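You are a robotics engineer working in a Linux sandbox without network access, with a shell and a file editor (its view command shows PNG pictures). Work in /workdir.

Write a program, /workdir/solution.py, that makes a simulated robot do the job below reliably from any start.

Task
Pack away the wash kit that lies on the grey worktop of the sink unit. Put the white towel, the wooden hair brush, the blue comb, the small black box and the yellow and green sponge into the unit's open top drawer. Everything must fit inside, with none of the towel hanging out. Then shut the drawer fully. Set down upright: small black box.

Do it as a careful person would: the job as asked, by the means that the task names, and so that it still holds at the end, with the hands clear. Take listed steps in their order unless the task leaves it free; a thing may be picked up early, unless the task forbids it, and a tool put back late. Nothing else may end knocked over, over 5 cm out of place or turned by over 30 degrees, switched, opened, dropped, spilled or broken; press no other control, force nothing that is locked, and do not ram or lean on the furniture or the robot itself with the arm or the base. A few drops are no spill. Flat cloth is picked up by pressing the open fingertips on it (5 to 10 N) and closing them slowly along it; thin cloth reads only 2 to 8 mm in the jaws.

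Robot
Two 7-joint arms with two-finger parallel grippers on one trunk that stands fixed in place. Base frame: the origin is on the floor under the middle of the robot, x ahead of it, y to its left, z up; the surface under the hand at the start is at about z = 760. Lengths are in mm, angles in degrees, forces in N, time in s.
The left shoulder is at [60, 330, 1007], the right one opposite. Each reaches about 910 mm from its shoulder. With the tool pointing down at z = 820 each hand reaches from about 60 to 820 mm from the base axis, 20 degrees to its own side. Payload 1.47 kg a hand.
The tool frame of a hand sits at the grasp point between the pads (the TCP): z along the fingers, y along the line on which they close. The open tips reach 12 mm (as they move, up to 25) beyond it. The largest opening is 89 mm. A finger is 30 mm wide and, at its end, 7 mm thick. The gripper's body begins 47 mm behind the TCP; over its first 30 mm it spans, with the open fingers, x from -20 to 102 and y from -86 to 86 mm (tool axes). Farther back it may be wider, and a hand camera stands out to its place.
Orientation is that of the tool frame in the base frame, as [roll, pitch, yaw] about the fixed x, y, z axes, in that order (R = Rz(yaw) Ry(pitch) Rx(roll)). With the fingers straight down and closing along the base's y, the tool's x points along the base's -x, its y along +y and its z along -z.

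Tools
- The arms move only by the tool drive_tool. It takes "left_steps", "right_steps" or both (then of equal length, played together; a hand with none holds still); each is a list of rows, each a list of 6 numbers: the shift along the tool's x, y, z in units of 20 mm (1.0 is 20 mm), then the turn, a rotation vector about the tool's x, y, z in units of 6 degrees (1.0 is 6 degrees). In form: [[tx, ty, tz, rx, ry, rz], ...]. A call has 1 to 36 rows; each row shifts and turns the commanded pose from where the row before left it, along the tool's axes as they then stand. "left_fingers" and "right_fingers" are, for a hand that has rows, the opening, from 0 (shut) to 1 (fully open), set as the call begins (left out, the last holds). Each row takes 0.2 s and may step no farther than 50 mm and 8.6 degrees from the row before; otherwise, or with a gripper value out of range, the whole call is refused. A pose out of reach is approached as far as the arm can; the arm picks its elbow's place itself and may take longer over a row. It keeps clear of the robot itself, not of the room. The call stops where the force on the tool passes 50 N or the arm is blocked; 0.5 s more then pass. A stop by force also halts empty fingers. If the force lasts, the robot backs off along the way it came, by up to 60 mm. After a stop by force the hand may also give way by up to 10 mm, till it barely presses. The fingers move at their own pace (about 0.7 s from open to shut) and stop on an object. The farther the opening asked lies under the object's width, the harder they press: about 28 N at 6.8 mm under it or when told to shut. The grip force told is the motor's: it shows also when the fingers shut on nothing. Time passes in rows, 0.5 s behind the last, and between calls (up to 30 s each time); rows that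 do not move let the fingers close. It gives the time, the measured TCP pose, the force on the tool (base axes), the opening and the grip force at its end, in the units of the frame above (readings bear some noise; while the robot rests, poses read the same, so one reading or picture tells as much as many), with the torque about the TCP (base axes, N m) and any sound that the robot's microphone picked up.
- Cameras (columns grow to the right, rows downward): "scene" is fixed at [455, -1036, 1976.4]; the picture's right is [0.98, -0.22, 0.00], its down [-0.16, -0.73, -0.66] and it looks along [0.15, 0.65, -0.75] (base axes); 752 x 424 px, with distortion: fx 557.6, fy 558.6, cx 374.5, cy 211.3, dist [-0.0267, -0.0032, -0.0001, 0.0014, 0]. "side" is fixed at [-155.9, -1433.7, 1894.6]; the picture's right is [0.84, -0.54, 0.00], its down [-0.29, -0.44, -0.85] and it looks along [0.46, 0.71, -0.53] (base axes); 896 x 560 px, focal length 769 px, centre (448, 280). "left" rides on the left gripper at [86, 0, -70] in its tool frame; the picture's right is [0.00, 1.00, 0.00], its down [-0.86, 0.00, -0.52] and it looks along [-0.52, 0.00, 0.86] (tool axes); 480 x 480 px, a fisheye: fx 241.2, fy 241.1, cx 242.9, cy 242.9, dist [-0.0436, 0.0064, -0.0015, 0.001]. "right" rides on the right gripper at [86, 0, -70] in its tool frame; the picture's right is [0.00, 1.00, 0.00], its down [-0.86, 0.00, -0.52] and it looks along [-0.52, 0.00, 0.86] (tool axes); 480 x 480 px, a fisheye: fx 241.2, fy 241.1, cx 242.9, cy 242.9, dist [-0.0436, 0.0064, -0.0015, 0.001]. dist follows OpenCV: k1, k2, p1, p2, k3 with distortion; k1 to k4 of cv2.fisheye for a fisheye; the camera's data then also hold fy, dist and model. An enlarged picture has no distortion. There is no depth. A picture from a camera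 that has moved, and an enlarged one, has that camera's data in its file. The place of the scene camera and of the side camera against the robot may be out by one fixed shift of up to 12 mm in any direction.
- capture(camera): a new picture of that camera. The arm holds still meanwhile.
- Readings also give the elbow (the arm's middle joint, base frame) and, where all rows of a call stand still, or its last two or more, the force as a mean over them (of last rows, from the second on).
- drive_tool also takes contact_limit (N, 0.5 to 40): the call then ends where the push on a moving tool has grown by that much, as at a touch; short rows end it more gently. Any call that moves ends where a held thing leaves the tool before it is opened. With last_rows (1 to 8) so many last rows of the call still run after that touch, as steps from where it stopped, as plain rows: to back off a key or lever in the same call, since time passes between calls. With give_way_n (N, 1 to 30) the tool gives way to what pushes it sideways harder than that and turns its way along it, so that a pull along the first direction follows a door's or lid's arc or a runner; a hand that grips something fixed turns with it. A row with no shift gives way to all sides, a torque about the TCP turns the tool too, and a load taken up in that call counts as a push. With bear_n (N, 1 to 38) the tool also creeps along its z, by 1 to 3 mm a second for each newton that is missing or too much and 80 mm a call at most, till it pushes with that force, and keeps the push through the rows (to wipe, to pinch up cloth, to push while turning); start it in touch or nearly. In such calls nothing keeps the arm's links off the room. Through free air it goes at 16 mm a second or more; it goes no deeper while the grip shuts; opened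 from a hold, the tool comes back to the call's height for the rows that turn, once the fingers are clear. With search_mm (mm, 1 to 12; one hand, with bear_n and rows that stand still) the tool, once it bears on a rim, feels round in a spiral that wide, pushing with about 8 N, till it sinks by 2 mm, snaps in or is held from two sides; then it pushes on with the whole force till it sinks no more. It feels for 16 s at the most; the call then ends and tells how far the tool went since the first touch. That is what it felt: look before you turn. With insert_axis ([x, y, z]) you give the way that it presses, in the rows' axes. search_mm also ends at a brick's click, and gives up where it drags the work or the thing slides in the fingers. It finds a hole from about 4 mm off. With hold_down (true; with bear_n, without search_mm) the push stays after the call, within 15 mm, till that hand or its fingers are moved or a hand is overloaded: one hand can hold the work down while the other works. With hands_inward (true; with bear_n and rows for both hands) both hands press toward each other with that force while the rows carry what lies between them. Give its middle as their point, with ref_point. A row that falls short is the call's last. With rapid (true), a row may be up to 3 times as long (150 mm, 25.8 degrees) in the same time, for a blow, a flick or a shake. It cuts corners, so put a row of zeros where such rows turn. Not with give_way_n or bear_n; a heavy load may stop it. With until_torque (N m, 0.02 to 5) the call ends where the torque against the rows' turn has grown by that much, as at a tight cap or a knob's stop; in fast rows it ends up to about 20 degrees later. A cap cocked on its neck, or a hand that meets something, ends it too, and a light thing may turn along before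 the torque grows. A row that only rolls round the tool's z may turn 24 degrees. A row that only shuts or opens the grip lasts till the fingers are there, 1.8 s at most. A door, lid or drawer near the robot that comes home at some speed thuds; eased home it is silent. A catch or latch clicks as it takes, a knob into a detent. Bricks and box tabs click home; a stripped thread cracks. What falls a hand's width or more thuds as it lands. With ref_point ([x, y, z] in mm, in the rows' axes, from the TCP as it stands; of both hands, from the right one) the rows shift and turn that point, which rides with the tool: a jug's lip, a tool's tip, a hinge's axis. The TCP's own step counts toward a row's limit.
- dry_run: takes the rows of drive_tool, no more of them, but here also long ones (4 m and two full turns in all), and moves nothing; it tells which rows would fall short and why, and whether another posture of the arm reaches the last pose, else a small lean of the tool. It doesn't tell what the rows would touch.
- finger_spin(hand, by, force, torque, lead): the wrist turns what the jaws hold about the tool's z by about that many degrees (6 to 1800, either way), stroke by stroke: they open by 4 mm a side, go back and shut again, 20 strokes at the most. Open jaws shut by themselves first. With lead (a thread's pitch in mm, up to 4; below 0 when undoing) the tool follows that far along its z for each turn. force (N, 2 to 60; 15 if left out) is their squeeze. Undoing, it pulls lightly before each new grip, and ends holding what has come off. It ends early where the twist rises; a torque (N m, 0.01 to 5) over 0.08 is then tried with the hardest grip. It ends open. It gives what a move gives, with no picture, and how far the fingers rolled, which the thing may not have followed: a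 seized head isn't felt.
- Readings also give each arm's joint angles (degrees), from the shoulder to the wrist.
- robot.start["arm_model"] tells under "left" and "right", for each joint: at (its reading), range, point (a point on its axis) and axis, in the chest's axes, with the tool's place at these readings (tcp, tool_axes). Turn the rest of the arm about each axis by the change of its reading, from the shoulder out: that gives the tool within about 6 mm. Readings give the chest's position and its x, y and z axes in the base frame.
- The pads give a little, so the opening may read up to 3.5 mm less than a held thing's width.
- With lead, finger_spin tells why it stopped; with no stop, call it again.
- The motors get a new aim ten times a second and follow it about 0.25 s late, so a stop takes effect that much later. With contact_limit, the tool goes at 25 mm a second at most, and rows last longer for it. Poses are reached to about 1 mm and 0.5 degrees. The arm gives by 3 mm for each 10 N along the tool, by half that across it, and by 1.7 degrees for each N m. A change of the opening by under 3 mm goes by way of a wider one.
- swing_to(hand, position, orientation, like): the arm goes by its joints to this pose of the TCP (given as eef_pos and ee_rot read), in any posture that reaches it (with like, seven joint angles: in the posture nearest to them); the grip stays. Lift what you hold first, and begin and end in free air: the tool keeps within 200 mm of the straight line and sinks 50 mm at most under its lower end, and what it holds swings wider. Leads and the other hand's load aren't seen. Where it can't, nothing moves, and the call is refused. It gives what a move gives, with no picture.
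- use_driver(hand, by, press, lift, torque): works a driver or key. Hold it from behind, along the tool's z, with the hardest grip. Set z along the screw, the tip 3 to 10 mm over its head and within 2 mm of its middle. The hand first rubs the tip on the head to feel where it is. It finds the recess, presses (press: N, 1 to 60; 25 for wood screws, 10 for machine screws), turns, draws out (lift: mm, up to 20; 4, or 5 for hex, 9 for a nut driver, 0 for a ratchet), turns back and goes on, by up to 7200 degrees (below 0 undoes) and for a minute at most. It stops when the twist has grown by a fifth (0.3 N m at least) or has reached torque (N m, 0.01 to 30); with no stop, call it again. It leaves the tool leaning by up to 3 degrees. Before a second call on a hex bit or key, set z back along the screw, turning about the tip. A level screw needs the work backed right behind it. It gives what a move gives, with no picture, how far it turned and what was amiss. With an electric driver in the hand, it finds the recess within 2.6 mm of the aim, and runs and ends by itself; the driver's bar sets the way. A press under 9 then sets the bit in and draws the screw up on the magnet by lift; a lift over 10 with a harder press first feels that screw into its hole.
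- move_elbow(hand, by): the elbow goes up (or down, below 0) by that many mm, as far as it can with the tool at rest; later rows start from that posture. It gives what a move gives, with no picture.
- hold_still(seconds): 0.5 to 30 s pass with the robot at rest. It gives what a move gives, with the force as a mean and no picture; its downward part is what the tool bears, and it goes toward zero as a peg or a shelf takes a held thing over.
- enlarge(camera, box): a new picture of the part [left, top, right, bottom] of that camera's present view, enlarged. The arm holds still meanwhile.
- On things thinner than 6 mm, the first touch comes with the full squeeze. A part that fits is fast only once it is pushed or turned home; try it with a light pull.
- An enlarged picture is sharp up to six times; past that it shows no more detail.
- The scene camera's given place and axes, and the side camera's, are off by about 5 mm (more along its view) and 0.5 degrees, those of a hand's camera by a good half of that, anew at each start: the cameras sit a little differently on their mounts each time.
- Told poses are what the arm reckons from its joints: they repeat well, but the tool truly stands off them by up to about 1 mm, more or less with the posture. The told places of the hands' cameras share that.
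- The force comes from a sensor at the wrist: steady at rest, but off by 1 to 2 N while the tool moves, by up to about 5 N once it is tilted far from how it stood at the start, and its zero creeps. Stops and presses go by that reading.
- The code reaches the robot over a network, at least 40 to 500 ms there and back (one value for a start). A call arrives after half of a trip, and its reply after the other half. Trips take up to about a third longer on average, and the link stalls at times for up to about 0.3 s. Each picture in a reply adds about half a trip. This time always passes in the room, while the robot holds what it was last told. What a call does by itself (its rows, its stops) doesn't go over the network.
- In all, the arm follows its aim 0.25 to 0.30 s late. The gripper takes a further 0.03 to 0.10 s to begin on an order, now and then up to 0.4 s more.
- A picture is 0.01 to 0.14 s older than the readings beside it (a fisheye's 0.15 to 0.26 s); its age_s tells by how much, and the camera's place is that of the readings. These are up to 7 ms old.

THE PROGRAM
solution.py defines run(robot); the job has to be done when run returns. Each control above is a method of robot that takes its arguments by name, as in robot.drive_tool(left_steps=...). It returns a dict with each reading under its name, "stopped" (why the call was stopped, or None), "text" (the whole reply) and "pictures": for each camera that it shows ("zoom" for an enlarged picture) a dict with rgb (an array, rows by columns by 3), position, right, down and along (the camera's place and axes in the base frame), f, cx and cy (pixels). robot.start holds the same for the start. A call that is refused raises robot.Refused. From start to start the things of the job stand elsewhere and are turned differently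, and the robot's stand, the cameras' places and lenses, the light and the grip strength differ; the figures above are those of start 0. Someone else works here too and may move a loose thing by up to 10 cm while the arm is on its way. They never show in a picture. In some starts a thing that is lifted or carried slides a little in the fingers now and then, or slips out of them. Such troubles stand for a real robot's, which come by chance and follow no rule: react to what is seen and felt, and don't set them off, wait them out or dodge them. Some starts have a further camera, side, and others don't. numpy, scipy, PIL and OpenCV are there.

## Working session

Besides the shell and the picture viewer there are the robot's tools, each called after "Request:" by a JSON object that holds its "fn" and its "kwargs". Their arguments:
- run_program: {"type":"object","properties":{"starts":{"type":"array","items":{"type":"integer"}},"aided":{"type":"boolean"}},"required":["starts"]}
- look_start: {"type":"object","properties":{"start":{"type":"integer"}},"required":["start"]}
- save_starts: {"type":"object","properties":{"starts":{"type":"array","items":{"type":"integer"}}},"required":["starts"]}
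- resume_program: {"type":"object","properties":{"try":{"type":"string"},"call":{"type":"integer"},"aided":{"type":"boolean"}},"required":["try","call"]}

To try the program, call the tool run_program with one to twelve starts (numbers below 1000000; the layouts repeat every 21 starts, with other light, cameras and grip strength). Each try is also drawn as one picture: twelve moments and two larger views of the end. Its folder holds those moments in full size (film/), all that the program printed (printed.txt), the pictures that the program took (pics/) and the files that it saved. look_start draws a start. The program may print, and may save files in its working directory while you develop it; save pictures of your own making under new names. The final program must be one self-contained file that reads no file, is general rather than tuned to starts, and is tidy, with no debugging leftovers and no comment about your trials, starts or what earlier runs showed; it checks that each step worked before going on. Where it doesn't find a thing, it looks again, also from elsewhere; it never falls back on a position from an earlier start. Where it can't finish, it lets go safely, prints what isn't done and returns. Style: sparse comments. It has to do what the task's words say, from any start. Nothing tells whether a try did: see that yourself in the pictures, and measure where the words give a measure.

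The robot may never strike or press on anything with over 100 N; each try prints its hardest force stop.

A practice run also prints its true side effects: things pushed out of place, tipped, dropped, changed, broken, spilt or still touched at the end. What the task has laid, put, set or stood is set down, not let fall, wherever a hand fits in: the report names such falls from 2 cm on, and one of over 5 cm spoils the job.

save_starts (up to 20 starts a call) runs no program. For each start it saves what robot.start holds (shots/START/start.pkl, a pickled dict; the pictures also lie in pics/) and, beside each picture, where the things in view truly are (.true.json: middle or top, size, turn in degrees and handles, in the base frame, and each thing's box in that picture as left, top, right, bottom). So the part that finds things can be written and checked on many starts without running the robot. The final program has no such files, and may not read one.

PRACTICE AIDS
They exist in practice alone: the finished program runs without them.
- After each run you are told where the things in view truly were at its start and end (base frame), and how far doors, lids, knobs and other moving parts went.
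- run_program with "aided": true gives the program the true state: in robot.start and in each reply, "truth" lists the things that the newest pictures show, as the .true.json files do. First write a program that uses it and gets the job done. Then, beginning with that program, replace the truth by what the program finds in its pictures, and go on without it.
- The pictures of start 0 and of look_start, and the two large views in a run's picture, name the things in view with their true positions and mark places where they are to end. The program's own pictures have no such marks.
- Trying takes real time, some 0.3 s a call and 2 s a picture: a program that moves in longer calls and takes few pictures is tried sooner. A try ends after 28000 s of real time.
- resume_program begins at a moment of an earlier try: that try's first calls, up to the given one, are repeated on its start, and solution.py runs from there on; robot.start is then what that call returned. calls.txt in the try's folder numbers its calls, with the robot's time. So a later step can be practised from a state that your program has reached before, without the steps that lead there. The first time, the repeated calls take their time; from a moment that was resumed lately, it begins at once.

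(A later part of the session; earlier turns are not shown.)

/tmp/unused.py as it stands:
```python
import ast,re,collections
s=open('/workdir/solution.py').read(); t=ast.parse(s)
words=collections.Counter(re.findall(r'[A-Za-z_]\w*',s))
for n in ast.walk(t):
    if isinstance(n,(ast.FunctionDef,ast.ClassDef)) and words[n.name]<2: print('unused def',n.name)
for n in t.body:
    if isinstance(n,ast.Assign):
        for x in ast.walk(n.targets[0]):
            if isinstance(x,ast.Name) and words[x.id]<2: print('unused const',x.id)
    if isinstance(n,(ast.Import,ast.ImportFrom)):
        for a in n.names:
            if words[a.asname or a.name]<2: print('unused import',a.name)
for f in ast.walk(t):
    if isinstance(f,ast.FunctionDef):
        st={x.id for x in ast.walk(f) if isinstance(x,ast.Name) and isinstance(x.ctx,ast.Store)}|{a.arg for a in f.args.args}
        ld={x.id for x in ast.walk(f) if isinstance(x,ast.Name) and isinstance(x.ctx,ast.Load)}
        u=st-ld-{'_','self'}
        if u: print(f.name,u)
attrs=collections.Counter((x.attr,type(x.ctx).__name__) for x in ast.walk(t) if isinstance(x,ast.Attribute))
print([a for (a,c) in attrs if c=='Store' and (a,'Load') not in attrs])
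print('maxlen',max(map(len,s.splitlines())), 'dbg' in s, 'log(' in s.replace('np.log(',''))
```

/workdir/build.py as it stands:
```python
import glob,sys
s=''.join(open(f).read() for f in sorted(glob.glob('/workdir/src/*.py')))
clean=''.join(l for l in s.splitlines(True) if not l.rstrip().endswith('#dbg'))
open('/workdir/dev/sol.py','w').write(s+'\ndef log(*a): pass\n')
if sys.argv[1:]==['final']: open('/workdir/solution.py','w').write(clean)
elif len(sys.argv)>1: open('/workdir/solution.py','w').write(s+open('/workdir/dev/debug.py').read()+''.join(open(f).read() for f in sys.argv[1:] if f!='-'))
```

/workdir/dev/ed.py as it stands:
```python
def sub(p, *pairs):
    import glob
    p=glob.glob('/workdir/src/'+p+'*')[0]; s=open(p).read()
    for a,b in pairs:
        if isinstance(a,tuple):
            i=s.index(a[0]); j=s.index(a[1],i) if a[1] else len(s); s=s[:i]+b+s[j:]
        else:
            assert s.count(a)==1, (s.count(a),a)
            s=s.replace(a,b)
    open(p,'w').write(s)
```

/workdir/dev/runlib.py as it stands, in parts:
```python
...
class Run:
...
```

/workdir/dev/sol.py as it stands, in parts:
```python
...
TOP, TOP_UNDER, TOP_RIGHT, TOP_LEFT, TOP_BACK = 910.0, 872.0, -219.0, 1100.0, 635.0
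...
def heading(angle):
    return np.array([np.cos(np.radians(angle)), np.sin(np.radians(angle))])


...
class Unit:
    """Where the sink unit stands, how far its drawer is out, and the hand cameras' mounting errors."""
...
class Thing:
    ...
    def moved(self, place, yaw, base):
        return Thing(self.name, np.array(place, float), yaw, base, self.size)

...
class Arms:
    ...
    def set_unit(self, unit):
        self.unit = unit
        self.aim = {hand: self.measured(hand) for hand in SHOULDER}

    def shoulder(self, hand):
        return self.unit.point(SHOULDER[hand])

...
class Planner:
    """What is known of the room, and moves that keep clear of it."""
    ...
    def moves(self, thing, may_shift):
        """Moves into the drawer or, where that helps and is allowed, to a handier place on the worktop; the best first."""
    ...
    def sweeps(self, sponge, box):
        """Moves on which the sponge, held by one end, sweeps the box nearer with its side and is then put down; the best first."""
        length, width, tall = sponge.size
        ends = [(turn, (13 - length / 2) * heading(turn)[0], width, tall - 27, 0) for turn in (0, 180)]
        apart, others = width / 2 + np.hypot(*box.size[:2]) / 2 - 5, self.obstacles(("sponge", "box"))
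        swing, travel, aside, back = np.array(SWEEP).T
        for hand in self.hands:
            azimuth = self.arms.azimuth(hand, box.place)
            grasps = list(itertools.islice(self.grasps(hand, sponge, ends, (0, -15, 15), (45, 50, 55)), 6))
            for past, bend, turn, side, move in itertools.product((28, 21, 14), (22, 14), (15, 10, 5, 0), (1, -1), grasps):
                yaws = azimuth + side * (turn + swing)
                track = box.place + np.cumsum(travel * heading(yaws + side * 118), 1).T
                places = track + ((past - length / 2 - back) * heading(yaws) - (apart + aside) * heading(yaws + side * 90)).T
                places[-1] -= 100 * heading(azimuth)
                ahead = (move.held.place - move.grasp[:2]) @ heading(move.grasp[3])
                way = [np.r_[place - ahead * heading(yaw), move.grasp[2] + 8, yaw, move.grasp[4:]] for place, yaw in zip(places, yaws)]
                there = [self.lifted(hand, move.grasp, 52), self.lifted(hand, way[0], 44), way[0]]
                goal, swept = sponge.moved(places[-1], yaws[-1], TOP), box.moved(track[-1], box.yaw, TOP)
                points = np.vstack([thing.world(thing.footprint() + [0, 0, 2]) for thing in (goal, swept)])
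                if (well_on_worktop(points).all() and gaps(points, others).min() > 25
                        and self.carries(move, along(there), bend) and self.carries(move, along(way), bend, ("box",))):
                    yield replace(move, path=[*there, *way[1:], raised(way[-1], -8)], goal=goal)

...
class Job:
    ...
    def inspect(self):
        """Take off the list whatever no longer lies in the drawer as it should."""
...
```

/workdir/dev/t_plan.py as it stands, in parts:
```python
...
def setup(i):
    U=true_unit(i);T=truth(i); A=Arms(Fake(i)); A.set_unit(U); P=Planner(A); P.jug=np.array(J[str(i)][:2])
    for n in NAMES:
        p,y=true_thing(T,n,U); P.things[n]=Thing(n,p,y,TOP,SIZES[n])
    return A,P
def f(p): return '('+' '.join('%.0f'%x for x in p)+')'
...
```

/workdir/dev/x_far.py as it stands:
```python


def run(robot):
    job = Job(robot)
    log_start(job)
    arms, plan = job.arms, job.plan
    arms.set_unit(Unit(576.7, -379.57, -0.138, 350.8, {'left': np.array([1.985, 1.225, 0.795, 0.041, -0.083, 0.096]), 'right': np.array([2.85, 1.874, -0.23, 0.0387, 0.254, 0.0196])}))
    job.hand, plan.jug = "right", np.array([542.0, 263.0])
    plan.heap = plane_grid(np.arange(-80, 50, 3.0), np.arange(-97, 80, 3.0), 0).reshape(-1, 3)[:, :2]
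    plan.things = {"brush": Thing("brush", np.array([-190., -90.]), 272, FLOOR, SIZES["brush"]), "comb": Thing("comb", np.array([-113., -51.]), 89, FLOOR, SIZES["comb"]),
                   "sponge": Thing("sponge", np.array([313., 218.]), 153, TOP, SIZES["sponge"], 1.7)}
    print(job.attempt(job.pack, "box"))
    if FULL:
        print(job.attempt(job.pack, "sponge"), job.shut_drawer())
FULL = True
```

```bash
cd /workdir/dev; cut -c1-210 ../runs/043_start273/log.txt | awk 'NR<=75'
```

```text
285.6 reach right (143 116 1166 5.9 31 0.0) 1 (13 15 -8.6 78 3.2 57 -2.0)
287.1 drive 2 (143 116 1166 6.0 31 0.1) (1.2 -0.4 -0.2) (13 14 -8.5 79 3.2 56 -2.0) (-395 69 1278) 
287.1 seen#1 box(359 304 139) e1.6 | sponge(314 218 153) e1.4
287.1 no move
287.1 reach right (143 116 1166 5.9 31 0.0) 1 (13 14 -8.5 79 3.2 56 -2.0)
287.1 seen#2 box(359 304 139) e1.6 | sponge(314 218 154) e1.4
287.1 no move
287.1 reach right (239 255 1016 -26 55 0.0) 1 (13 14 -8.5 79 3.2 56 -2.0)
294.4 drive 7 (238 257 1016 -27 55 0.6) (1.7 -0.7 0.2) (42 45 -31 69 -34 37 74) (-320 188 1182) 
294.4 seen#3 box(359 303 135) e1.8 | sponge(313 218 153) e1.5
296.9 elbow (42 45 -31 69 -34 37 74) (35 43 -19 68 -44 40 79)
296.9 reach right (238 256 1016 -27 55 0.0) 1 (35 43 -19 68 -44 40 79)
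298.5 drive 2 (238 256 1015 -27 55 -0.3) (2.2 -1.0 0.0) (35 43 -19 68 -44 41 79) (-312 170 1186) 
298.5 sweep (278 236 939 -27 55 0.0) (278 236 991 -27 55 0.0) (292 360 991 1.2 55 0.0) (302 364 947 1.2 55 0.0) (302 350 947 1.2 55 0.0) (296 338 947 -5.8 55 0.0) (287 326 947 -13 55 0.0) (274 312 947 -19 55 0.
299.6 drive 2 (238 256 1015 -27 55 -0.3) (2.2 -0.7 -0.2) (35 44 -19 68 -44 41 79) (-312 170 1186) 
303.7 drive 17 (272 239 950 -27 55 -0.3) (2.1 -0.7 0.0) (31 54 -20 61 -44 37 80) (-281 170 1141) 
305.4 drive 5 (278 236 939 -27 55 -0.3) (2.3 -1.0 -0.2) (30 55 -20 60 -43 36 80) (-275 169 1132) 
307.3 drive 1 (277 237 940 -27 55 0.0) (0.9 -0.5 2.5) (30 55 -20 60 -44 36 80) (-276 170 1133) 
307.3 grip sponge (-0.7 1.1 1.0 -0.0 0.2 0.0) 39 6.3 (0.9 -0.5 2.5)
309.3 drive 6 (277 236 990 -27 55 -0.1) (2.0 -0.9 -0.4) (30 52 -18 57 -41 40 75) (-281 164 1147) 
315.8 drive 29 (133 317 946 -33 55 0.1) (2.1 -0.6 0.0) (53 38 -25 86 -51 47 101) (-367 208 1209) 
315.8 carried (133 317 946 -33 55 0.1) 39 5.1 (2.1 -0.6 0.0) None
317.8 drive 8 (134 318 940 -33 55 0.0) (1.6 -1.1 2.3) (53 39 -25 86 -51 46 102) (-366 210 1206) 
317.8 lower 1.0 (1.6 -1.1 2.3) 39 stopped in row 6 (right hand): the force on the tool changed by as muc
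319.1 drive 1 (134 317 940 -33 55 0.0) (2.3 -0.9 0.0) (53 39 -25 86 -52 46 102) (-366 210 1206) 
321.2 drive 7 (134 317 1039 -33 55 0.0) (2.2 -0.8 0.0) (52 32 -24 81 -48 54 91) (-379 191 1229) 
321.2 seen#5 brush(-196 -102 265) e4.7 | box(332 219 15) e1.3 | sponge(170 294 147) e1.5
321.2 reach right (143 116 1166 5.9 31 0.0) 1 (52 32 -24 81 -48 54 91)
325.7 drive 8 (144 116 1165 6.1 31 -0.1) (1.5 -0.8 0.0) (15 15 -11 78 4.1 57 -2.5) (-392 71 1276) 
325.7 seen#6 box(332 219 18) e1.6 | sponge(171 293 148) e2.5
325.7 reach right (286 205 1036 18 45 0.0) 1 (15 15 -11 78 4.1 57 -2.5)
330.8 drive 7 (287 204 1035 18 45 -0.3) (1.4 -0.5 -0.3) (11 44 -1.8 62 12 29 -15) (-280 95 1181) 
330.8 seen#7 box(331 218 17) e3.3
330.8 seen#8 box(331 217 16) e2.4
330.8 reach right (284 204 1036 16 45 0.0) 1 (11 44 -1.8 62 12 29 -15)
335.3 drive 2 (285 204 1035 16 45 -0.3) (1.3 -1.0 -0.4) (12 44 -3.3 63 12 29 -13) (-282 98 1183) 
335.3 move box (322 215 952 16 45 0.0) 56 12 (67 15 952 30 45 0.0) 4
336.4 drive 2 (285 204 1035 16 45 -0.3) (1.2 -0.8 -0.1) (12 44 -3.3 63 12 29 -13) (-282 98 1183) 
340.5 drive 17 (318 214 962 16 45 -0.3) (1.3 -0.8 -0.3) (12 57 -2.5 52 11 27 -12) (-248 104 1123) 
342.2 drive 5 (323 215 951 16 45 -0.3) (1.5 -1.0 -0.3) (12 60 -2.5 49 11 27 -12) (-243 104 1109) 
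344.0 drive 1 (323 215 951 16 45 -0.3) (1.3 -1.0 -0.2) (12 60 -2.5 49 11 27 -12) (-243 104 1110) 
344.0 grip box (1.3 -0.1 -1.1 0.5 -0.2 -0.3) 30 28 (1.3 -1.0 -0.2)
345.3 drive 3 (323 215 963 16 45 -0.3) (1.4 -0.9 -0.8) (12 59 -2.7 48 11 28 -12) (-244 104 1112) 
349.3 drive 16 (69 14 963 30 45 0.0) (1.1 -1.1 -0.6) (-46 8.2 40 123 58 25 -87) (-436 12 1291) 
349.3 carried (69 14 963 30 45 0.0) 30 28 (1.1 -1.1 -0.6) None
351.7 drive 10 (70 14 952 30 45 0.0) (1.0 -0.9 0.2) (-46 9.8 40 123 60 23 -89) (-431 7.6 1289) 
351.7 lower -0.8 (1.0 -0.9 0.2) 30 stopped in row 9 (right hand): the force on the tool changed by as muc
353.1 drive 1 (70 14 952 30 45 0.0) (1.3 -0.7 -0.3) (-46 9.8 40 123 60 23 -89) (-431 7.6 1289) 
355.2 drive 7 (69 14 1052 30 45 0.0) (1.1 -1.0 -0.6) (-46 -0.1 36 117 50 36 -74) (-466 39 1300) 
355.2 seen#10 box(77 19 30) e1.1 | sponge(170 292 147) e2.4
355.2 seen#11 box(77 18 30) e0.6
359.6 elbow (-46 -0.1 36 117 50 36 -74) (-46 -0.1 36 117 50 36 -74)
359.6 reach right (77 18 1049 30 0.0 0.0) 1 (-46 -0.1 36 117 50 36 -74)
362.1 drive 7 (78 17 1049 30 0.1 -0.1) (0.8 -0.3 -0.1) (-25 28 32 70 -14 86 -25) (-347 -0.3 1246) 
362.1 seen#12 box(76 19 31) e1.1
362.1 seen#13 box(76 18 31) e0.6
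362.1 reach right (76 18 1049 31 0.0 0.0) 1 (-25 28 32 70 -14 86 -25)
366.2 drive 2 (76 18 1049 30 0.1 0.0) (1.1 -0.2 0.0) (-25 27 32 71 -14 86 -25) (-348 -0.4 1247) 
366.2 move box (76 18 949 31 0.0 0.0) 56 12 (-191 100 799 90 0.0 0.0) 5
367.3 drive 2 (76 18 1049 30 0.2 0.0) (1.2 -0.2 -0.2) (-25 27 32 71 -14 86 -25) (-348 -0.4 1247) 
371.8 drive 19 (76 18 962 30 0.1 0.0) (1.1 -0.2 0.1) (-28 28 33 85 -15 72 -24) (-349 -10 1246) 
373.6 drive 5 (76 18 949 30 0.1 0.0) (1.2 -0.5 -0.2) (-28 28 33 87 -16 70 -24) (-348 -11 1244) 
375.4 drive 1 (76 18 949 30 0.2 0.0) (1.1 -0.4 -0.1) (-28 28 33 87 -16 70 -24) (-348 -11 1244) 
375.4 grip box (-0.1 -0.1 0.2 -0.4 0.2 0.0) 30 28 (1.1 -0.4 -0.1)
376.7 drive 3 (76 18 961 30 0.2 0.0) (0.9 -0.1 -0.8) (-28 28 33 85 -15 71 -24) (-349 -9.4 1246) 
381.6 drive 21 (-190 101 837 90 0.1 0.0) (1.1 -0.2 -0.3) (-34 -19 44 155 20 41 -96) (-545 111 1297) 
381.6 carried (-190 101 837 90 0.1 0.0) 0.0 20 (1.1 -0.2 -0.3) None
383.2 drive 1 (-190 100 837 90 0.1 0.0) (1.0 -0.1 -0.1) (-34 -19 44 155 20 41 -96) (-545 111 1297) 
385.3 drive 7 (-191 100 937 90 0.1 0.0) (0.8 -0.1 0.0) (-32 -32 37 146 22 63 -99) (-603 140 1277) 
385.3 seen#15 brush(-191 -101 269) e3.3 | box(-159 104 90) e1.1
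385.3 seen#16 box(-158 103 91) e0.9
385.3 reach right (-237 180 896 12 5.0 0.0) 1 (-32 -32 37 146 22 63 -99)
391.9 drive 12 (-236 181 896 12 5.1 0.0) (1.2 -0.4 0.0) (-33 -53 56 155 48 65 -23) (-676 203 1205) 
391.9 label (16 16)
394.2 elbow (-33 -53 56 155 48 65 -23) (6.8 -32 20 159 12 48 4.5)
```

View /workdir/runs/043_start273/film.png

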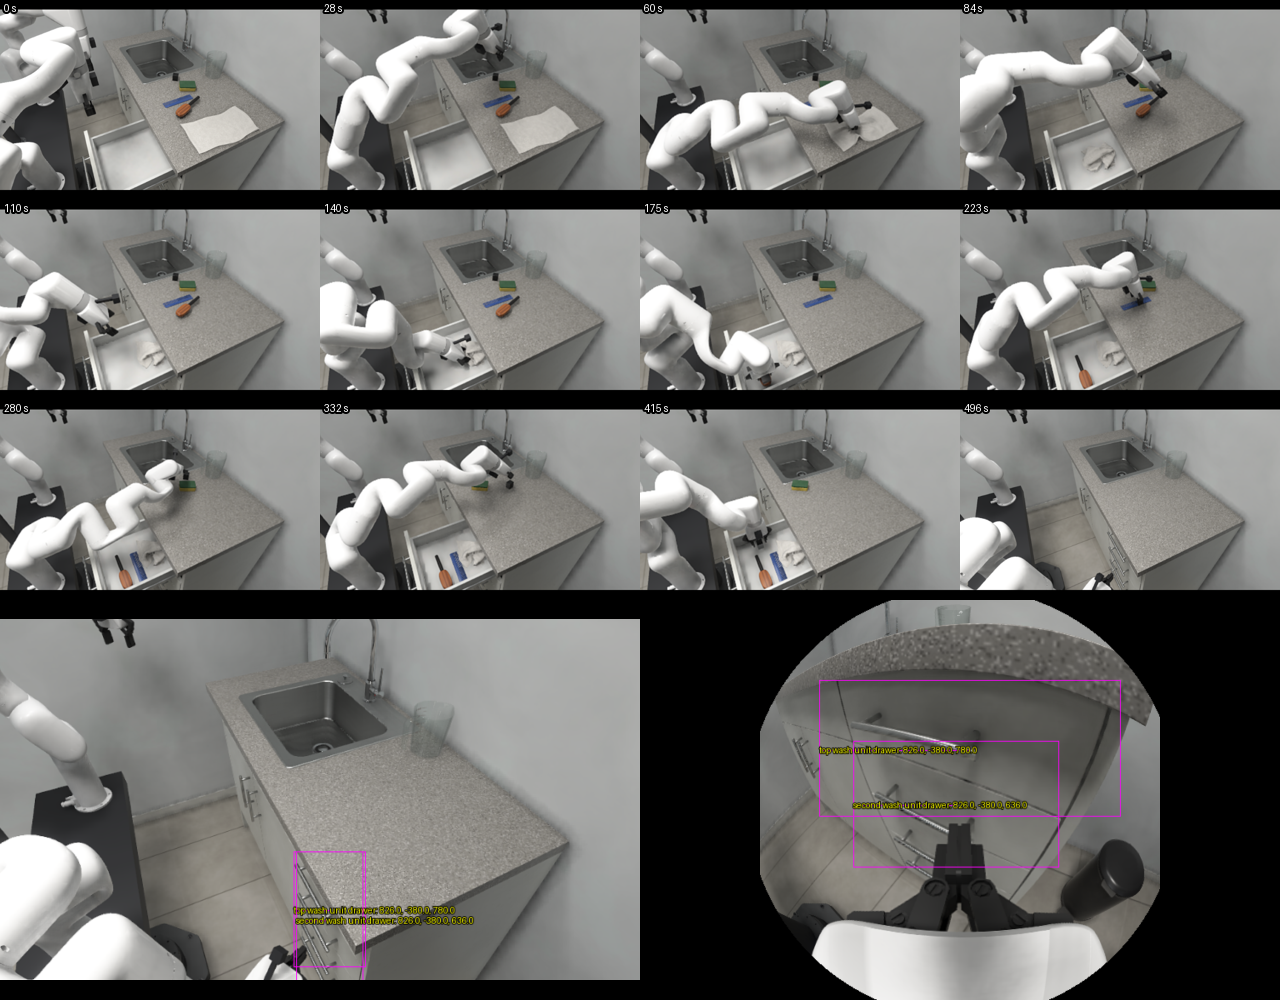

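```bash
cd /workdir/dev; cat > /tmp/push.py <<'E'
import numpy as np
def rot(a): c,s=np.cos(np.radians(a)),np.sin(np.radians(a)); return np.array([[c,-s],[s,c]])
t=np.linspace(-1,1,9)[:-1]
PER=np.vstack([np.c_[17*t,-15+0*t],np.c_[17+0*t,15*t],np.c_[-17*t,15+0*t],np.c_[-17+0*t,-15*t]])
def sdf(q,r=8):
    d=np.abs(q)-[45-r,30-r]; o=np.maximum(d,0); n=np.hypot(*o.T)
    g=np.where(n[:,None]>0,o/(n[:,None]+1e-9),(d==d.max(1,keepdims=True))*1.)*np.sign(q)
    return n+np.minimum(d.max(1),0)-r,g
def push(p,yaw,places,yaws,mu,c=12.3):
    p=np.array(p,float); T=np.zeros(len(PER)); last=None
    for a,b,ya,yb in zip(places,places[1:],yaws,yaws[1:]):
        n=int(np.linalg.norm(b-a)/0.25)+1
        for s in np.arange(1,n+1)/n:
            sp,sy=a+(b-a)*s,ya+(yb-ya)*s; R=rot(sy)
            if np.linalg.norm(sp-p)>82: last=None; continue
            for _ in range(3):
                r=PER@rot(yaw).T; q=(r+p-sp)@R; d,g=sdf(q); N=np.maximum(-d,0); tg=np.c_[-g[:,1],g[:,0]]
                if last is not None: T=T-np.sum((q-last)*tg,1)
                T=np.clip(T,-mu*N,mu*N); last=q
                F=(g*N[:,None]+tg*T[:,None])@R.T; f=F.sum(0); m=np.sum(r[:,0]*F[:,1]-r[:,1]*F[:,0])
                size=np.sqrt(f@f+(m/c)**2)
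                if size<0.3: break
                k=min(0.15,(size-0.3)/4)/size
                p=p+k*f; yaw+=np.degrees(k*m/c**2)
    return p,yaw
E
cat > /tmp/t_far3.py <<'E'
from t_plan import *
import sol
from push import push
A,P=setup(0); S=A.shoulder('right')[:2]
for n in ('brush','comb'): del P.things[n]
def track(m):
    ahead=(m.held.place-m.grasp[:2])@heading(m.grasp[3]); way=m.path[2:-1]
    return [w[:2]+ahead*heading(w[3]) for w in way],[w[3] for w in way]
b=P.things['box']
if __name__=='__main__':
    box=P.things['box']=b.moved((359,304),139,TOP); m=next(P.sweeps(P.things['sponge'],box))
    for mu in (0.2,0.4,0.6,1.0):
        for y in (135,139): print(mu,y,*map(np.round,push(box.place,y,*track(m),mu)))
E
PYTHONPATH=.:/tmp:$PYTHONPATH python3 /tmp/t_far3.py
```

```text
0.2 135 [353. 246.] 216.0
0.2 139 [353. 246.] 216.0
0.4 135 [349. 244.] 220.0
0.4 139 [348. 242.] 219.0
0.6 135 [347. 243.] 222.0
0.6 139 [343. 238.] 221.0
1.0 135 [344. 240.] 224.0
1.0 139 [336. 233.] 224.0
```

```bash
cd /workdir/dev; cat > /tmp/t_far4.py <<'E'
from t_far3 import *
import inspect,textwrap
src=textwrap.dedent(inspect.getsource(Planner.sweeps))
def variant(angle,table,pasts,turns,end=13):
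    g=dict(vars(sol)); g['SWEEP']=table
    exec(src.replace('side * 118',f'side * {angle}').replace('(28, 21, 14)',pasts).replace('(15, 10, 5, 0)',turns).replace('(13 - length',f'({end} - length'),g)
    out=[]
    for p in [(340,335),(362,303),(370,335),(384,304),(392,320)]:
        box=P.things['box']=b.moved(p,0,TOP); m=next(g['sweeps'](P,P.things['sponge'],box),None)
        d0=np.linalg.norm(p-S)
        if not m: out.append(f'{d0:.0f}: none'); continue
        ds=[np.linalg.norm(push(p,y,*track(m),mu)[0]-S) for y,mu in zip((0,25,50,75,100,125,150,40,130),(1,.6)*5)]
        out.append(f'{d0:.0f}: {np.mean(ds):.0f}/{max(ds):.0f}')
    print(angle,[r[:2] for r in table[2:-2]],pasts,turns,end,' | '.join(out),flush=True)
def tab(*steps): return [(0,0,14,0),(0,0,0,0),*[(s,t,0,0) for s,t in steps],(steps[-1][0],0,15,55),(max(steps[-1][0],34),0,15,55)]
V=[(118,tab((7,22),(14,24),(20,26),(26,28)),'(28, 21, 14)','(15, 10, 5, 0)'),
(105,tab((5,22),(11,24),(18,26),(26,28)),'(40, 33, 26, 19)','(15, 10, 5, 0)'),
(105,tab((4,30),(10,30),(18,30),(28,35)),'(40, 33, 26, 19)','(15, 10, 5, 0)'),
(98,tab((3,30),(8,30),(15,30),(24,35)),'(40, 33, 26, 19)','(15, 10, 5, 0)'),
(98,tab((3,30),(8,30),(15,30),(24,35)),'(30, 22, 15)','(20, 15, 10, 5, 0)'),
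(105,tab((4,30),(10,30),(18,30),(28,35)),'(30, 22, 15)','(20, 15, 10, 5, 0)'),
(105,tab((4,30),(10,30),(18,30),(28,35)),'(40, 33, 26, 19)','(15, 10, 5, 0)',8),
(110,tab((5,30),(12,30),(20,30),(30,35)),'(40, 33, 26, 19)','(15, 10, 5, 0)',8)]
for v in V[int(sys.argv[1])::2]: variant(*v)
E
export PYTHONPATH=.:/tmp:$PYTHONPATH; python3 /tmp/t_far4.py 0 > /tmp/a.txt & python3 /tmp/t_far4.py 1 > /tmp/b.txt; wait; cat /tmp/a.txt /tmp/b.txt
```

```text
118 [(7, 22), (14, 24), (20, 26), (26, 28)] (28, 21, 14) (15, 10, 5, 0) 13 902: 863/884 | 913: 868/893 | 930: 897/917 | 935: 905/927 | 947: 924/944
105 [(4, 30), (10, 30), (18, 30), (28, 35)] (40, 33, 26, 19) (15, 10, 5, 0) 13 902: 838/838 | 913: 866/870 | 930: 885/913 | 935: 888/921 | 947: none
98 [(3, 30), (8, 30), (15, 30), (24, 35)] (30, 22, 15) (20, 15, 10, 5, 0) 13 902: 847/856 | 913: 890/893 | 930: 894/898 | 935: 899/933 | 947: none
105 [(4, 30), (10, 30), (18, 30), (28, 35)] (40, 33, 26, 19) (15, 10, 5, 0) 8 902: 838/838 | 913: 859/859 | 930: 881/892 | 935: 888/921 | 947: none
105 [(5, 22), (11, 24), (18, 26), (26, 28)] (40, 33, 26, 19) (15, 10, 5, 0) 13 902: 860/862 | 913: 877/881 | 930: 891/910 | 935: 903/910 | 947: 916/952
98 [(3, 30), (8, 30), (15, 30), (24, 35)] (40, 33, 26, 19) (15, 10, 5, 0) 13 902: 852/856 | 913: 896/900 | 930: 892/903 | 935: 913/916 | 947: none
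105 [(4, 30), (10, 30), (18, 30), (28, 35)] (30, 22, 15) (20, 15, 10, 5, 0) 13 902: 839/858 | 913: 870/886 | 930: 882/901 | 935: 893/931 | 947: none
110 [(5, 30), (12, 30), (20, 30), (30, 35)] (40, 33, 26, 19) (15, 10, 5, 0) 8 902: 827/828 | 913: 847/848 | 930: 877/898 | 935: 893/923 | 947: none
```

```bash
cd /workdir/dev; python3 - <<'E'
from ed import sub
sub('60',('side * 118','side * 110'),('(28, 21, 14)','(40, 33, 26, 19, 14)'),('(13 - length / 2)','(12 - length / 2)'),
('(7, 22, 0, 0), (14, 24, 0, 0), (20, 26, 0, 0), (26, 28, 0, 0), (26, 0, 15, 55), (34, 0, 15, 55)','(5, 30, 0, 0), (12, 30, 0, 0), (20, 30, 0, 0), (30, 35, 0, 0), (30, 0, 15, 70), (34, 0, 15, 70)'))
E
cd ..; python3 build.py; cd dev; cat > /tmp/t_far5.py <<'E'
from t_far3 import *
sp0=P.things['sponge']
for p in [(340,335),(362,303),(355,345),(370,335),(385,285),(384,304),(388,312),(392,320),(380,345)]:
  for y,mu in ((0,1),(50,.6),(125,1)):
    P.things['sponge']=sp0; box=P.things['box']=b.moved(p,y,TOP); out=[]
    for k in range(4):
        out.append('%.0f'%np.linalg.norm(box.place-S))
        if next(P.moves(box,True),None): out.append('GRASP'); break
        m=next(P.sweeps(P.things['sponge'],box),None)
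        if not m: out.append('none %s'%f(box.place)); break
        q,yy=push(box.place,box.yaw,*track(m),mu); box=P.things['box']=b.moved(q,yy,TOP); P.things['sponge']=m.goal
    print(p,y,*out,flush=True)
E
PYTHONPATH=.:/tmp:$PYTHONPATH python3 /tmp/t_far5.py; ./L 34.168 150 | grep -n "box\|heap\|jug" | head -20; awk '$2>205 && $2<260' ../runs/034_start168/calls.txt | tr '\n' ';'; python3 - <<'E'
from runlib import *
R=Run('34.168'); print(R.meta[20]['unit'])
E
```

```text
(340, 335) 0 902 826 GRASP
(340, 335) 50 902 828 GRASP
(340, 335) 125 902 826 GRASP
(362, 303) 0 913 856 GRASP
(362, 303) 50 913 858 GRASP
(362, 303) 125 913 859 GRASP
(355, 345) 0 919 862 GRASP
(355, 345) 50 919 864 GRASP
(355, 345) 125 919 865 GRASP
(370, 335) 0 930 860 GRASP
(370, 335) 50 930 917 860 GRASP
(370, 335) 125 930 895 GRASP
(385, 285) 0 931 861 GRASP
(385, 285) 50 931 919 874 GRASP
(385, 285) 125 931 909 843 GRASP
(384, 304) 0 935 865 GRASP
(384, 304) 50 935 923 860 GRASP
(384, 304) 125 935 910 843 GRASP
(388, 312) 0 941 871 GRASP
(388, 312) 50 941 934 892 GRASP
(388, 312) 125 941 916 859 GRASP
(392, 320) 0 947 935 888 GRASP
(392, 320) 50 947 940 940 938
(392, 320) 125 947 923 884 GRASP
(380, 345) 0 943 933 886 GRASP
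(380, 345) 50 943 934 917 861 GRASP
(380, 345) 125 943 911 844 GRASP
5: 26.0 jug (540 263)
7: 26.0 seen#4 brush(185 43 207) e3.8 | box(293 324 142) e1.6 | sponge(316 219 153) e1.9
16: 77.1 heap 19 ((-176 -73) (-20 86)) False
19: 95.0 heap 22 ((-113 -97) (52 86)) False
23:118.9 heap 22 ((-110 -103) (52 86)) False
27:137.0 heap 22 ((-107 -100) (52 89)) False
28:140.6 seen#12 brush(184 46 198) e2.1 | comb(208 140 0.1) e2.6 | box(294 327 145) e3.0 | sponge(315 217 154) e1.6
35:173.7 seen#15 comb(209 140 -0.0) e1.5 | box(293 323 142) e1.3 | sponge(314 216 153) e1.4
48:231.9 seen#21 box(294 322 142) e1.4
49:231.9 seen#22 box(294 322 142) e0.8
51:238.7 move box (287 314 942 52 55 0.0) 60 12 (66 15 942 30 55 0.0) 4
53:248.0 seen#24 box(384 304 136) e1.8
54:248.0 seen#25 box(384 304 135) e1.5
55:248.0 no move box
56:254.5 seen#26 box(383 305 136) e1.6 | sponge(314 218 153) e1.7
57:254.5 no move box
58:258.9 seen#27 box(381 305 135) e2.4 | sponge(312 218 153) e1.5
72:314.9 heap 19 ((-77 -100) (52 89)) False
74:314.9 no move box
75:321.1 seen#34 box(384 303 136) e1.7
125 206.4 s drive_tool;126 208.1 s drive_tool;127 208.2 s capture;128 209.6 s drive_tool;129 211.0 s drive_tool;130 215.8 s drive_tool;131 217.9 s drive_tool;132 219.9 s drive_tool;133 221.4 s drive_tool;134 223.4 s drive_tool;135 223.5 s capture;136 225.8 s dry_run;137 225.9 s dry_run;138 231.9 s drive_tool;139 232.1 s capture;140 234.5 s enlarge;141 237.4 s move_elbow;142 237.5 s dry_run;143 237.6 s dry_run;144 238.7 s drive_tool;145 239.7 s drive_tool;146 243.7 s drive_tool;147 245.4 s drive_tool;148 245.5 s capture;149 246.6 s drive_tool;150 248.0 s drive_tool;151 248.4 s dry_run;152 248.5 s capture;153 250.3 s enlarge;154 252.1 s dry_run;155 254.5 s drive_tool;156 254.6 s capture;157 256.8 s dry_run;158 256.9 s dry_run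;159 258.9 s drive_tool;160 259.0 s capture;(np.float64(577.0319464812856), np.float64(-380.2326916851526), np.float64(-0.10051688515535578), np.float64(350.59208790590026), {'left': array([ 0.81385757,  1.66378692,  1.24965109,  0.19448247, -0.08456618,
        0.18651272]), 'right': array([ 1.64529425,  1.06459971,  0.38601824,  0.1957354 , -0.04953721,
       -0.09916115])})
```

```bash
cd /workdir/dev; python3 - <<'E'
import re
s=open('x_far.py').read()
s=re.sub(r'arms.set_unit\(.*\n',"arms.set_unit(Unit(577.03, -380.23, -0.1, 350.6, {'left': np.array([0.81, 1.66, 1.25, 0.194, -0.085, 0.187]), 'right': np.array([1.645, 1.065, 0.386, 0.196, -0.05, -0.099])}))\n",s)
open('x_far.py','w').write(s)
E
cd ..; python3 build.py dev/x_far.py; python3 -c "import solution"
```

```text
(no output)
```

Request:
{"fn": "resume_program", "kwargs": {"try": "034_start168", "call": 156}}

```text
start 168: the program ran to its end; ended at 430 s after 102 calls; force stops 0; side effects: none; picture: runs/044_start168/film.png
truly, at the start (base frame, mm): white neck towel middle [874.0, -496.0, 913.0], its own corners [[707.0, -394.0, 920.0], [699.0, -569.0, 913.0], [1032.0, -584.0, 920.0], [1039.0, -410.0, 913.0]], 100% lying open; top wash unit drawer inside top [541.0, -380.0, 760.0], turned -90.0 degrees; wooden hair brush middle [802.0, -318.0, 928.0], turned -159.0 degrees; comb middle [786.0, -240.0, 912.0], turned -180.0 degrees; sponge middle [892.0, -163.0, 926.0]; small black box middle [871.0, -57.0, 930.0], turned -128.0 degrees; top wash unit drawer middle [477.0, -380.0, 780.0], slid to 350.0 (shut 0.0, open 475.0)
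truly, at the end (base frame, mm): white neck towel middle [912.0, -381.0, 782.0], its own corners [[829.0, -360.0, 762.0], [841.0, -466.0, 764.0], [938.0, -441.0, 762.0], [884.0, -303.0, 762.0]], 30% lying open; wooden hair brush middle [734.0, -431.0, 778.0], turned -88.0 degrees; comb middle [816.0, -433.0, 764.0], turned 90.0 degrees; sponge middle [814.0, -289.0, 776.0]; small black box middle [737.0, -279.0, 779.0], turned 0.0 degrees; top wash unit drawer middle [827.0, -380.0, 780.0], slid to -0.0 (shut 0.0, open 475.0); second wash unit drawer middle [827.0, -380.0, 636.0], slid to 0.0 (shut 0.0, open 475.0)
truly, parts that move: top wash unit drawer slides from 0 (shut) to 475 (open) mm: 350 at the start, -0 to 350 on the way, -0 at the end; second wash unit drawer slides from 0 (shut) to 475 (open) mm: 0 at the start, 0 to 0 on the way, 0 at the end; third wash unit drawer slides from 0 (shut) to 475 (open) mm: 0 at the start, 0 to 0 on the way, 0 at the end; tap lever turns from 0 (shut) to 40 (open) degrees: -0 at the start, -0 to -0 on the way, -0 at the end; tap spout turns from 0 (shut) to 60 (open) degrees: 0 at the start, 0 to 0 on the way, 0 at the end
The black box is out of reach; sweeping it nearer.
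True
True True
```

```bash
cd /workdir/dev; ./L 44.168 200 | grep -v elbow | head -50
```

```text
255.8 seen#1 box(383 305 136) e1.7 | sponge(315 218 153) e1.8
255.8 no move
255.8 seen#2 box(383 305 136) e1.7 | sponge(315 218 153) e1.7
255.8 no move
262.6 seen#3 box(383 306 135) e1.8 | sponge(313 219 153) e1.4
267.0 sweep (277 237 939 -27 55 0.0) (277 237 991 -27 55 0.0) (303 352 991 11 55 0.0) (313 355 947 11 55 0.0) (315 341 947 11 55 0.0) (311 318 947 5.9 55 0.0) (306 297 947 -1.1 55 0.0) (299 279 947 -9
275.4 grip sponge (-1.8 1.7 1.0 0.0 0.1 0.0) 40 6.0 (-3.2 0.4 3.0)
284.3 carried (136 278 948 -23 55 -0.1) 40 5.0 (-2.3 -0.1 0.0) None
286.3 lower 0.8 (-3.6 -0.0 3.3) 40 stopped in row 7 (right hand): the force on the tool changed by as muc
289.4 seen#5 box(373 189 28) e1.4 | sponge(178 259 157) e1.4
293.7 seen#6 box(375 188 29) e1.9 | sponge(180 259 157) e1.8
298.4 seen#7 box(374 188 29) e1.9
298.4 seen#8 box(372 187 29) e1.2
303.3 move box (355 177 940 29 65 0.0) 56 42 (58 10 940 30 65 0.0) 4
310.9 grip box (-0.9 -0.4 0.9 -0.6 0.1 0.3) 30 28 (-3.9 -3.7 -1.7)
316.4 carried (57 11 983 30 65 -0.3) 30 28 (-3.8 -3.7 -2.0) None
321.0 lower 0.8 (-4.0 -3.9 -1.0) 30 stopped in row 9 (right hand): the force on the tool changed by as muc
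324.1 seen#10 box(76 21 30) e2.5 | sponge(178 254 161) e4.5
324.1 seen#11 box(75 20 30) e2.6
331.4 swing (-102 34 102 130 63 7.8 -104) True (-33 -1.8 26 80 0.9 102 -0.7)
333.8 seen#12 box(75 21 29) e1.2
333.8 seen#13 box(75 20 30) e0.6
337.1 move box (75 20 949 30 0.0 0.0) 56 12 (-191 100 799 90 0.0 0.0) 5
345.8 grip box (0.3 0.4 -0.6 0.2 -0.0 -0.1) 30 28 (0.3 0.0 0.2)
352.1 carried (-190 99 837 90 -0.1 0.1) 30 28 (0.2 0.3 -0.2) None
356.4 lower -1.1 (0.2 0.1 0.9) 30 stopped in row 8 (right hand): the force on the tool changed by as muc
359.7 seen#15 box(-189 100 90) e0.9
359.7 seen#16 box(-188 99 90) e0.4
368.4 seen#17 brush(-189 -94 267) e4.1 | sponge(178 259 157) e1.2
371.9 move sponge (175 260 940 -23 20 0.0) 86 12 (-113 97 790 -90 20 0.0) 5
380.3 grip sponge (-1.1 1.9 4.1 0.1 0.3 0.2) 41 9.5 (-1.6 -0.7 3.2)
387.2 carried (-114 98 828 -90 20 -0.1) 41 8.3 (0.4 1.7 1.3) None
391.2 lower 4.4 (0.1 1.5 4.1) 41 stopped in row 7 (right hand): the force on the tool changed by as muc
394.5 seen#20 brush(-191 -90 -91) e2.7 | comb(-111 -53 90) e1.7 | box(-191 103 91) e2.7 | sponge(-114 92 90) e0.9
407.5 push right (-335 -140 790 30 75 0.0) 359 (-11 -87 -119 150 -33 65 -102)
424.5 pushed (-1.6 -144 790 30 75 -0.2) (-7.2 -2.6 -2.3) None False
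427.6 pushed 0.0 (-6.6 -4.0 -1.6) stopped in row 13 (right hand): the forc True
```

```bash
cd /workdir; python3 build.py final; python3 /tmp/unused.py; python3 -c "import solution"; grep -n "open(\|pickle\|dbg\|truth" solution.py; md5sum solution.py; cp solution.py dev/final_045.py; diff dev/final_041.py solution.py | grep "^>" | cut -c1-150 | head -90; cd dev; (python3 t_plan.py 0 1 2 3 4 5 6 7 8 9 10 > /tmp/pa.txt & python3 t_plan.py 11 12 13 14 15 16 17 18 19 20 > /tmp/pb.txt; wait); diff <(cat /tmp/pa.txt /tmp/pb.txt | sed 's/ [0-9.]*s$//') <(sed 's/ [0-9.]*s$//' /tmp/p_new2.txt) && echo same plans
```

```text
unused def run
[]
maxlen 138 False False
dcfee292c6bda887defe38eccf89a3a8  solution.py
> # Steps of a sweep: the hand's swing, the swept thing's travel, and how far aside from it and back the hand is.
> SWEEP = [(0, 0, 14, 0), (0, 0, 0, 0), (5, 30, 0, 0), (12, 30, 0, 0), (20, 30, 0, 0), (30, 35, 0, 0), (30, 0, 15, 70), (34, 0, 15, 70)]
> def well_on_worktop(points):
>     return (points[..., 0] > 25) & (points[..., 1] > TOP_RIGHT + 25) & (points[..., 1] < SINK_RIM[1] - 15)
> 
> 
>     def grasps(self, hand, thing, ways, skews, tilts):
>         rows = np.array([(*hold, skew, tilt) for hold in ways for skew in skews for tilt in tilts])
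>             good = (margin > 35) & well_on_worktop(points).all(1)
>     def carries(self, move, poses, bend=22, skip=()):
>         blocks = self.obstacles((thing.name, *skip)) + self.surfaces()
>         if not (self.arms.reaches(move.hand, poses, 3).all() and self.arms.wrist_bent(move.hand, poses, bend).all()):
>             for grasp in itertools.islice(self.grasps(hand, thing, holds(thing, flip), skews, tilts), 10 * bool(len(places))):
>     def sweeps(self, sponge, box):
>         """Moves on which the sponge, held by one end, sweeps the box nearer with its side and is then put down; the best first."""
>         length, width, tall = sponge.size
>         ends = [(turn, (12 - length / 2) * heading(turn)[0], width, tall - 27, 0) for turn in (0, 180)]
>         apart, others = width / 2 + np.hypot(*box.size[:2]) / 2 - 5, self.obstacles(("sponge", "box"))
>         swing, travel, aside, back = np.array(SWEEP).T
>         for hand in self.hands:
>             azimuth = self.arms.azimuth(hand, box.place)
>             grasps = list(itertools.islice(self.grasps(hand, sponge, ends, (0, -15, 15), (45, 50, 55)), 6))
>             for past, bend, turn, side, move in itertools.product((40, 33, 26, 19, 14), (22, 14), (15, 10, 5, 0), (1, -1), grasps):
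>                 yaws = azimuth + side * (turn + swing)
>                 track = box.place + np.cumsum(travel * heading(yaws + side * 110), 1).T
>                 places = track + ((past - length / 2 - back) * heading(yaws) - (apart + aside) * heading(yaws + side * 90)).T
>                 places[-1] -= 100 * heading(azimuth)
>                 ahead = (move.held.place - move.grasp[:2]) @ heading(move.grasp[3])
>                 way = [np.r_[place - ahead * heading(yaw), move.grasp[2] + 8, yaw, move.grasp[4:]] for place, yaw in zip(places, yaws)]
>                 there = [self.lifted(hand, move.grasp, 52), self.lifted(hand, way[0], 44), way[0]]
>                 goal, swept = sponge.moved(places[-1], yaws[-1], TOP), box.moved(track[-1], box.yaw, TOP)
>                 points = np.vstack([thing.world(thing.footprint() + [0, 0, 2]) for thing in (goal, swept)])
>                 if (well_on_worktop(points).all() and gaps(points, others).min() > 25
>                         and self.carries(move, along(there), bend) and self.carries(move, along(way), bend, ("box",))):
>                     yield replace(move, path=[*there, *way[1:], raised(way[-1], -8)], goal=goal)
> 
>     def get_ready(self, moves, skip=0):
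>         """Hover for the first of these moves that the arm can carry through."""
>     def sweep_nearer(self, box):
>         """Sweep a box that the hand can't get at nearer with the sponge; false if there is no way to."""
>         sponge = self.plan.things.get("sponge") or self.search("sponge")
>         move = sponge and not sponge.in_drawer and not box.in_drawer and self.get_ready(self.plan.sweeps(sponge, box))
>         if not move:
>             return False
>         sponge = self.close_look(move.hand, sponge)
>         move = sponge and self.get_ready(self.plan.sweeps(sponge, self.plan.things["box"]))
>         if move and self.grip(move, sponge, check=True):
>             print("The black box is out of reach; sweeping it nearer.")
>             self.set_down(move, sponge)
>             self.close_look(move.hand, move.goal)
>         elif move:
>             self.back_off(move.hand, move)
>         return True
> 
>             move = thing and self.get_ready(plan.moves(thing, shifts < 3))
>                 if not thing or doubted and not (name == "box" and self.sweep_nearer(thing)):
>             move = self.get_ready(plan.moves(seen, shifts < 3), 2 * max(repeats(failed, seen) - 1, 0))
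>                 continue
same plans
```

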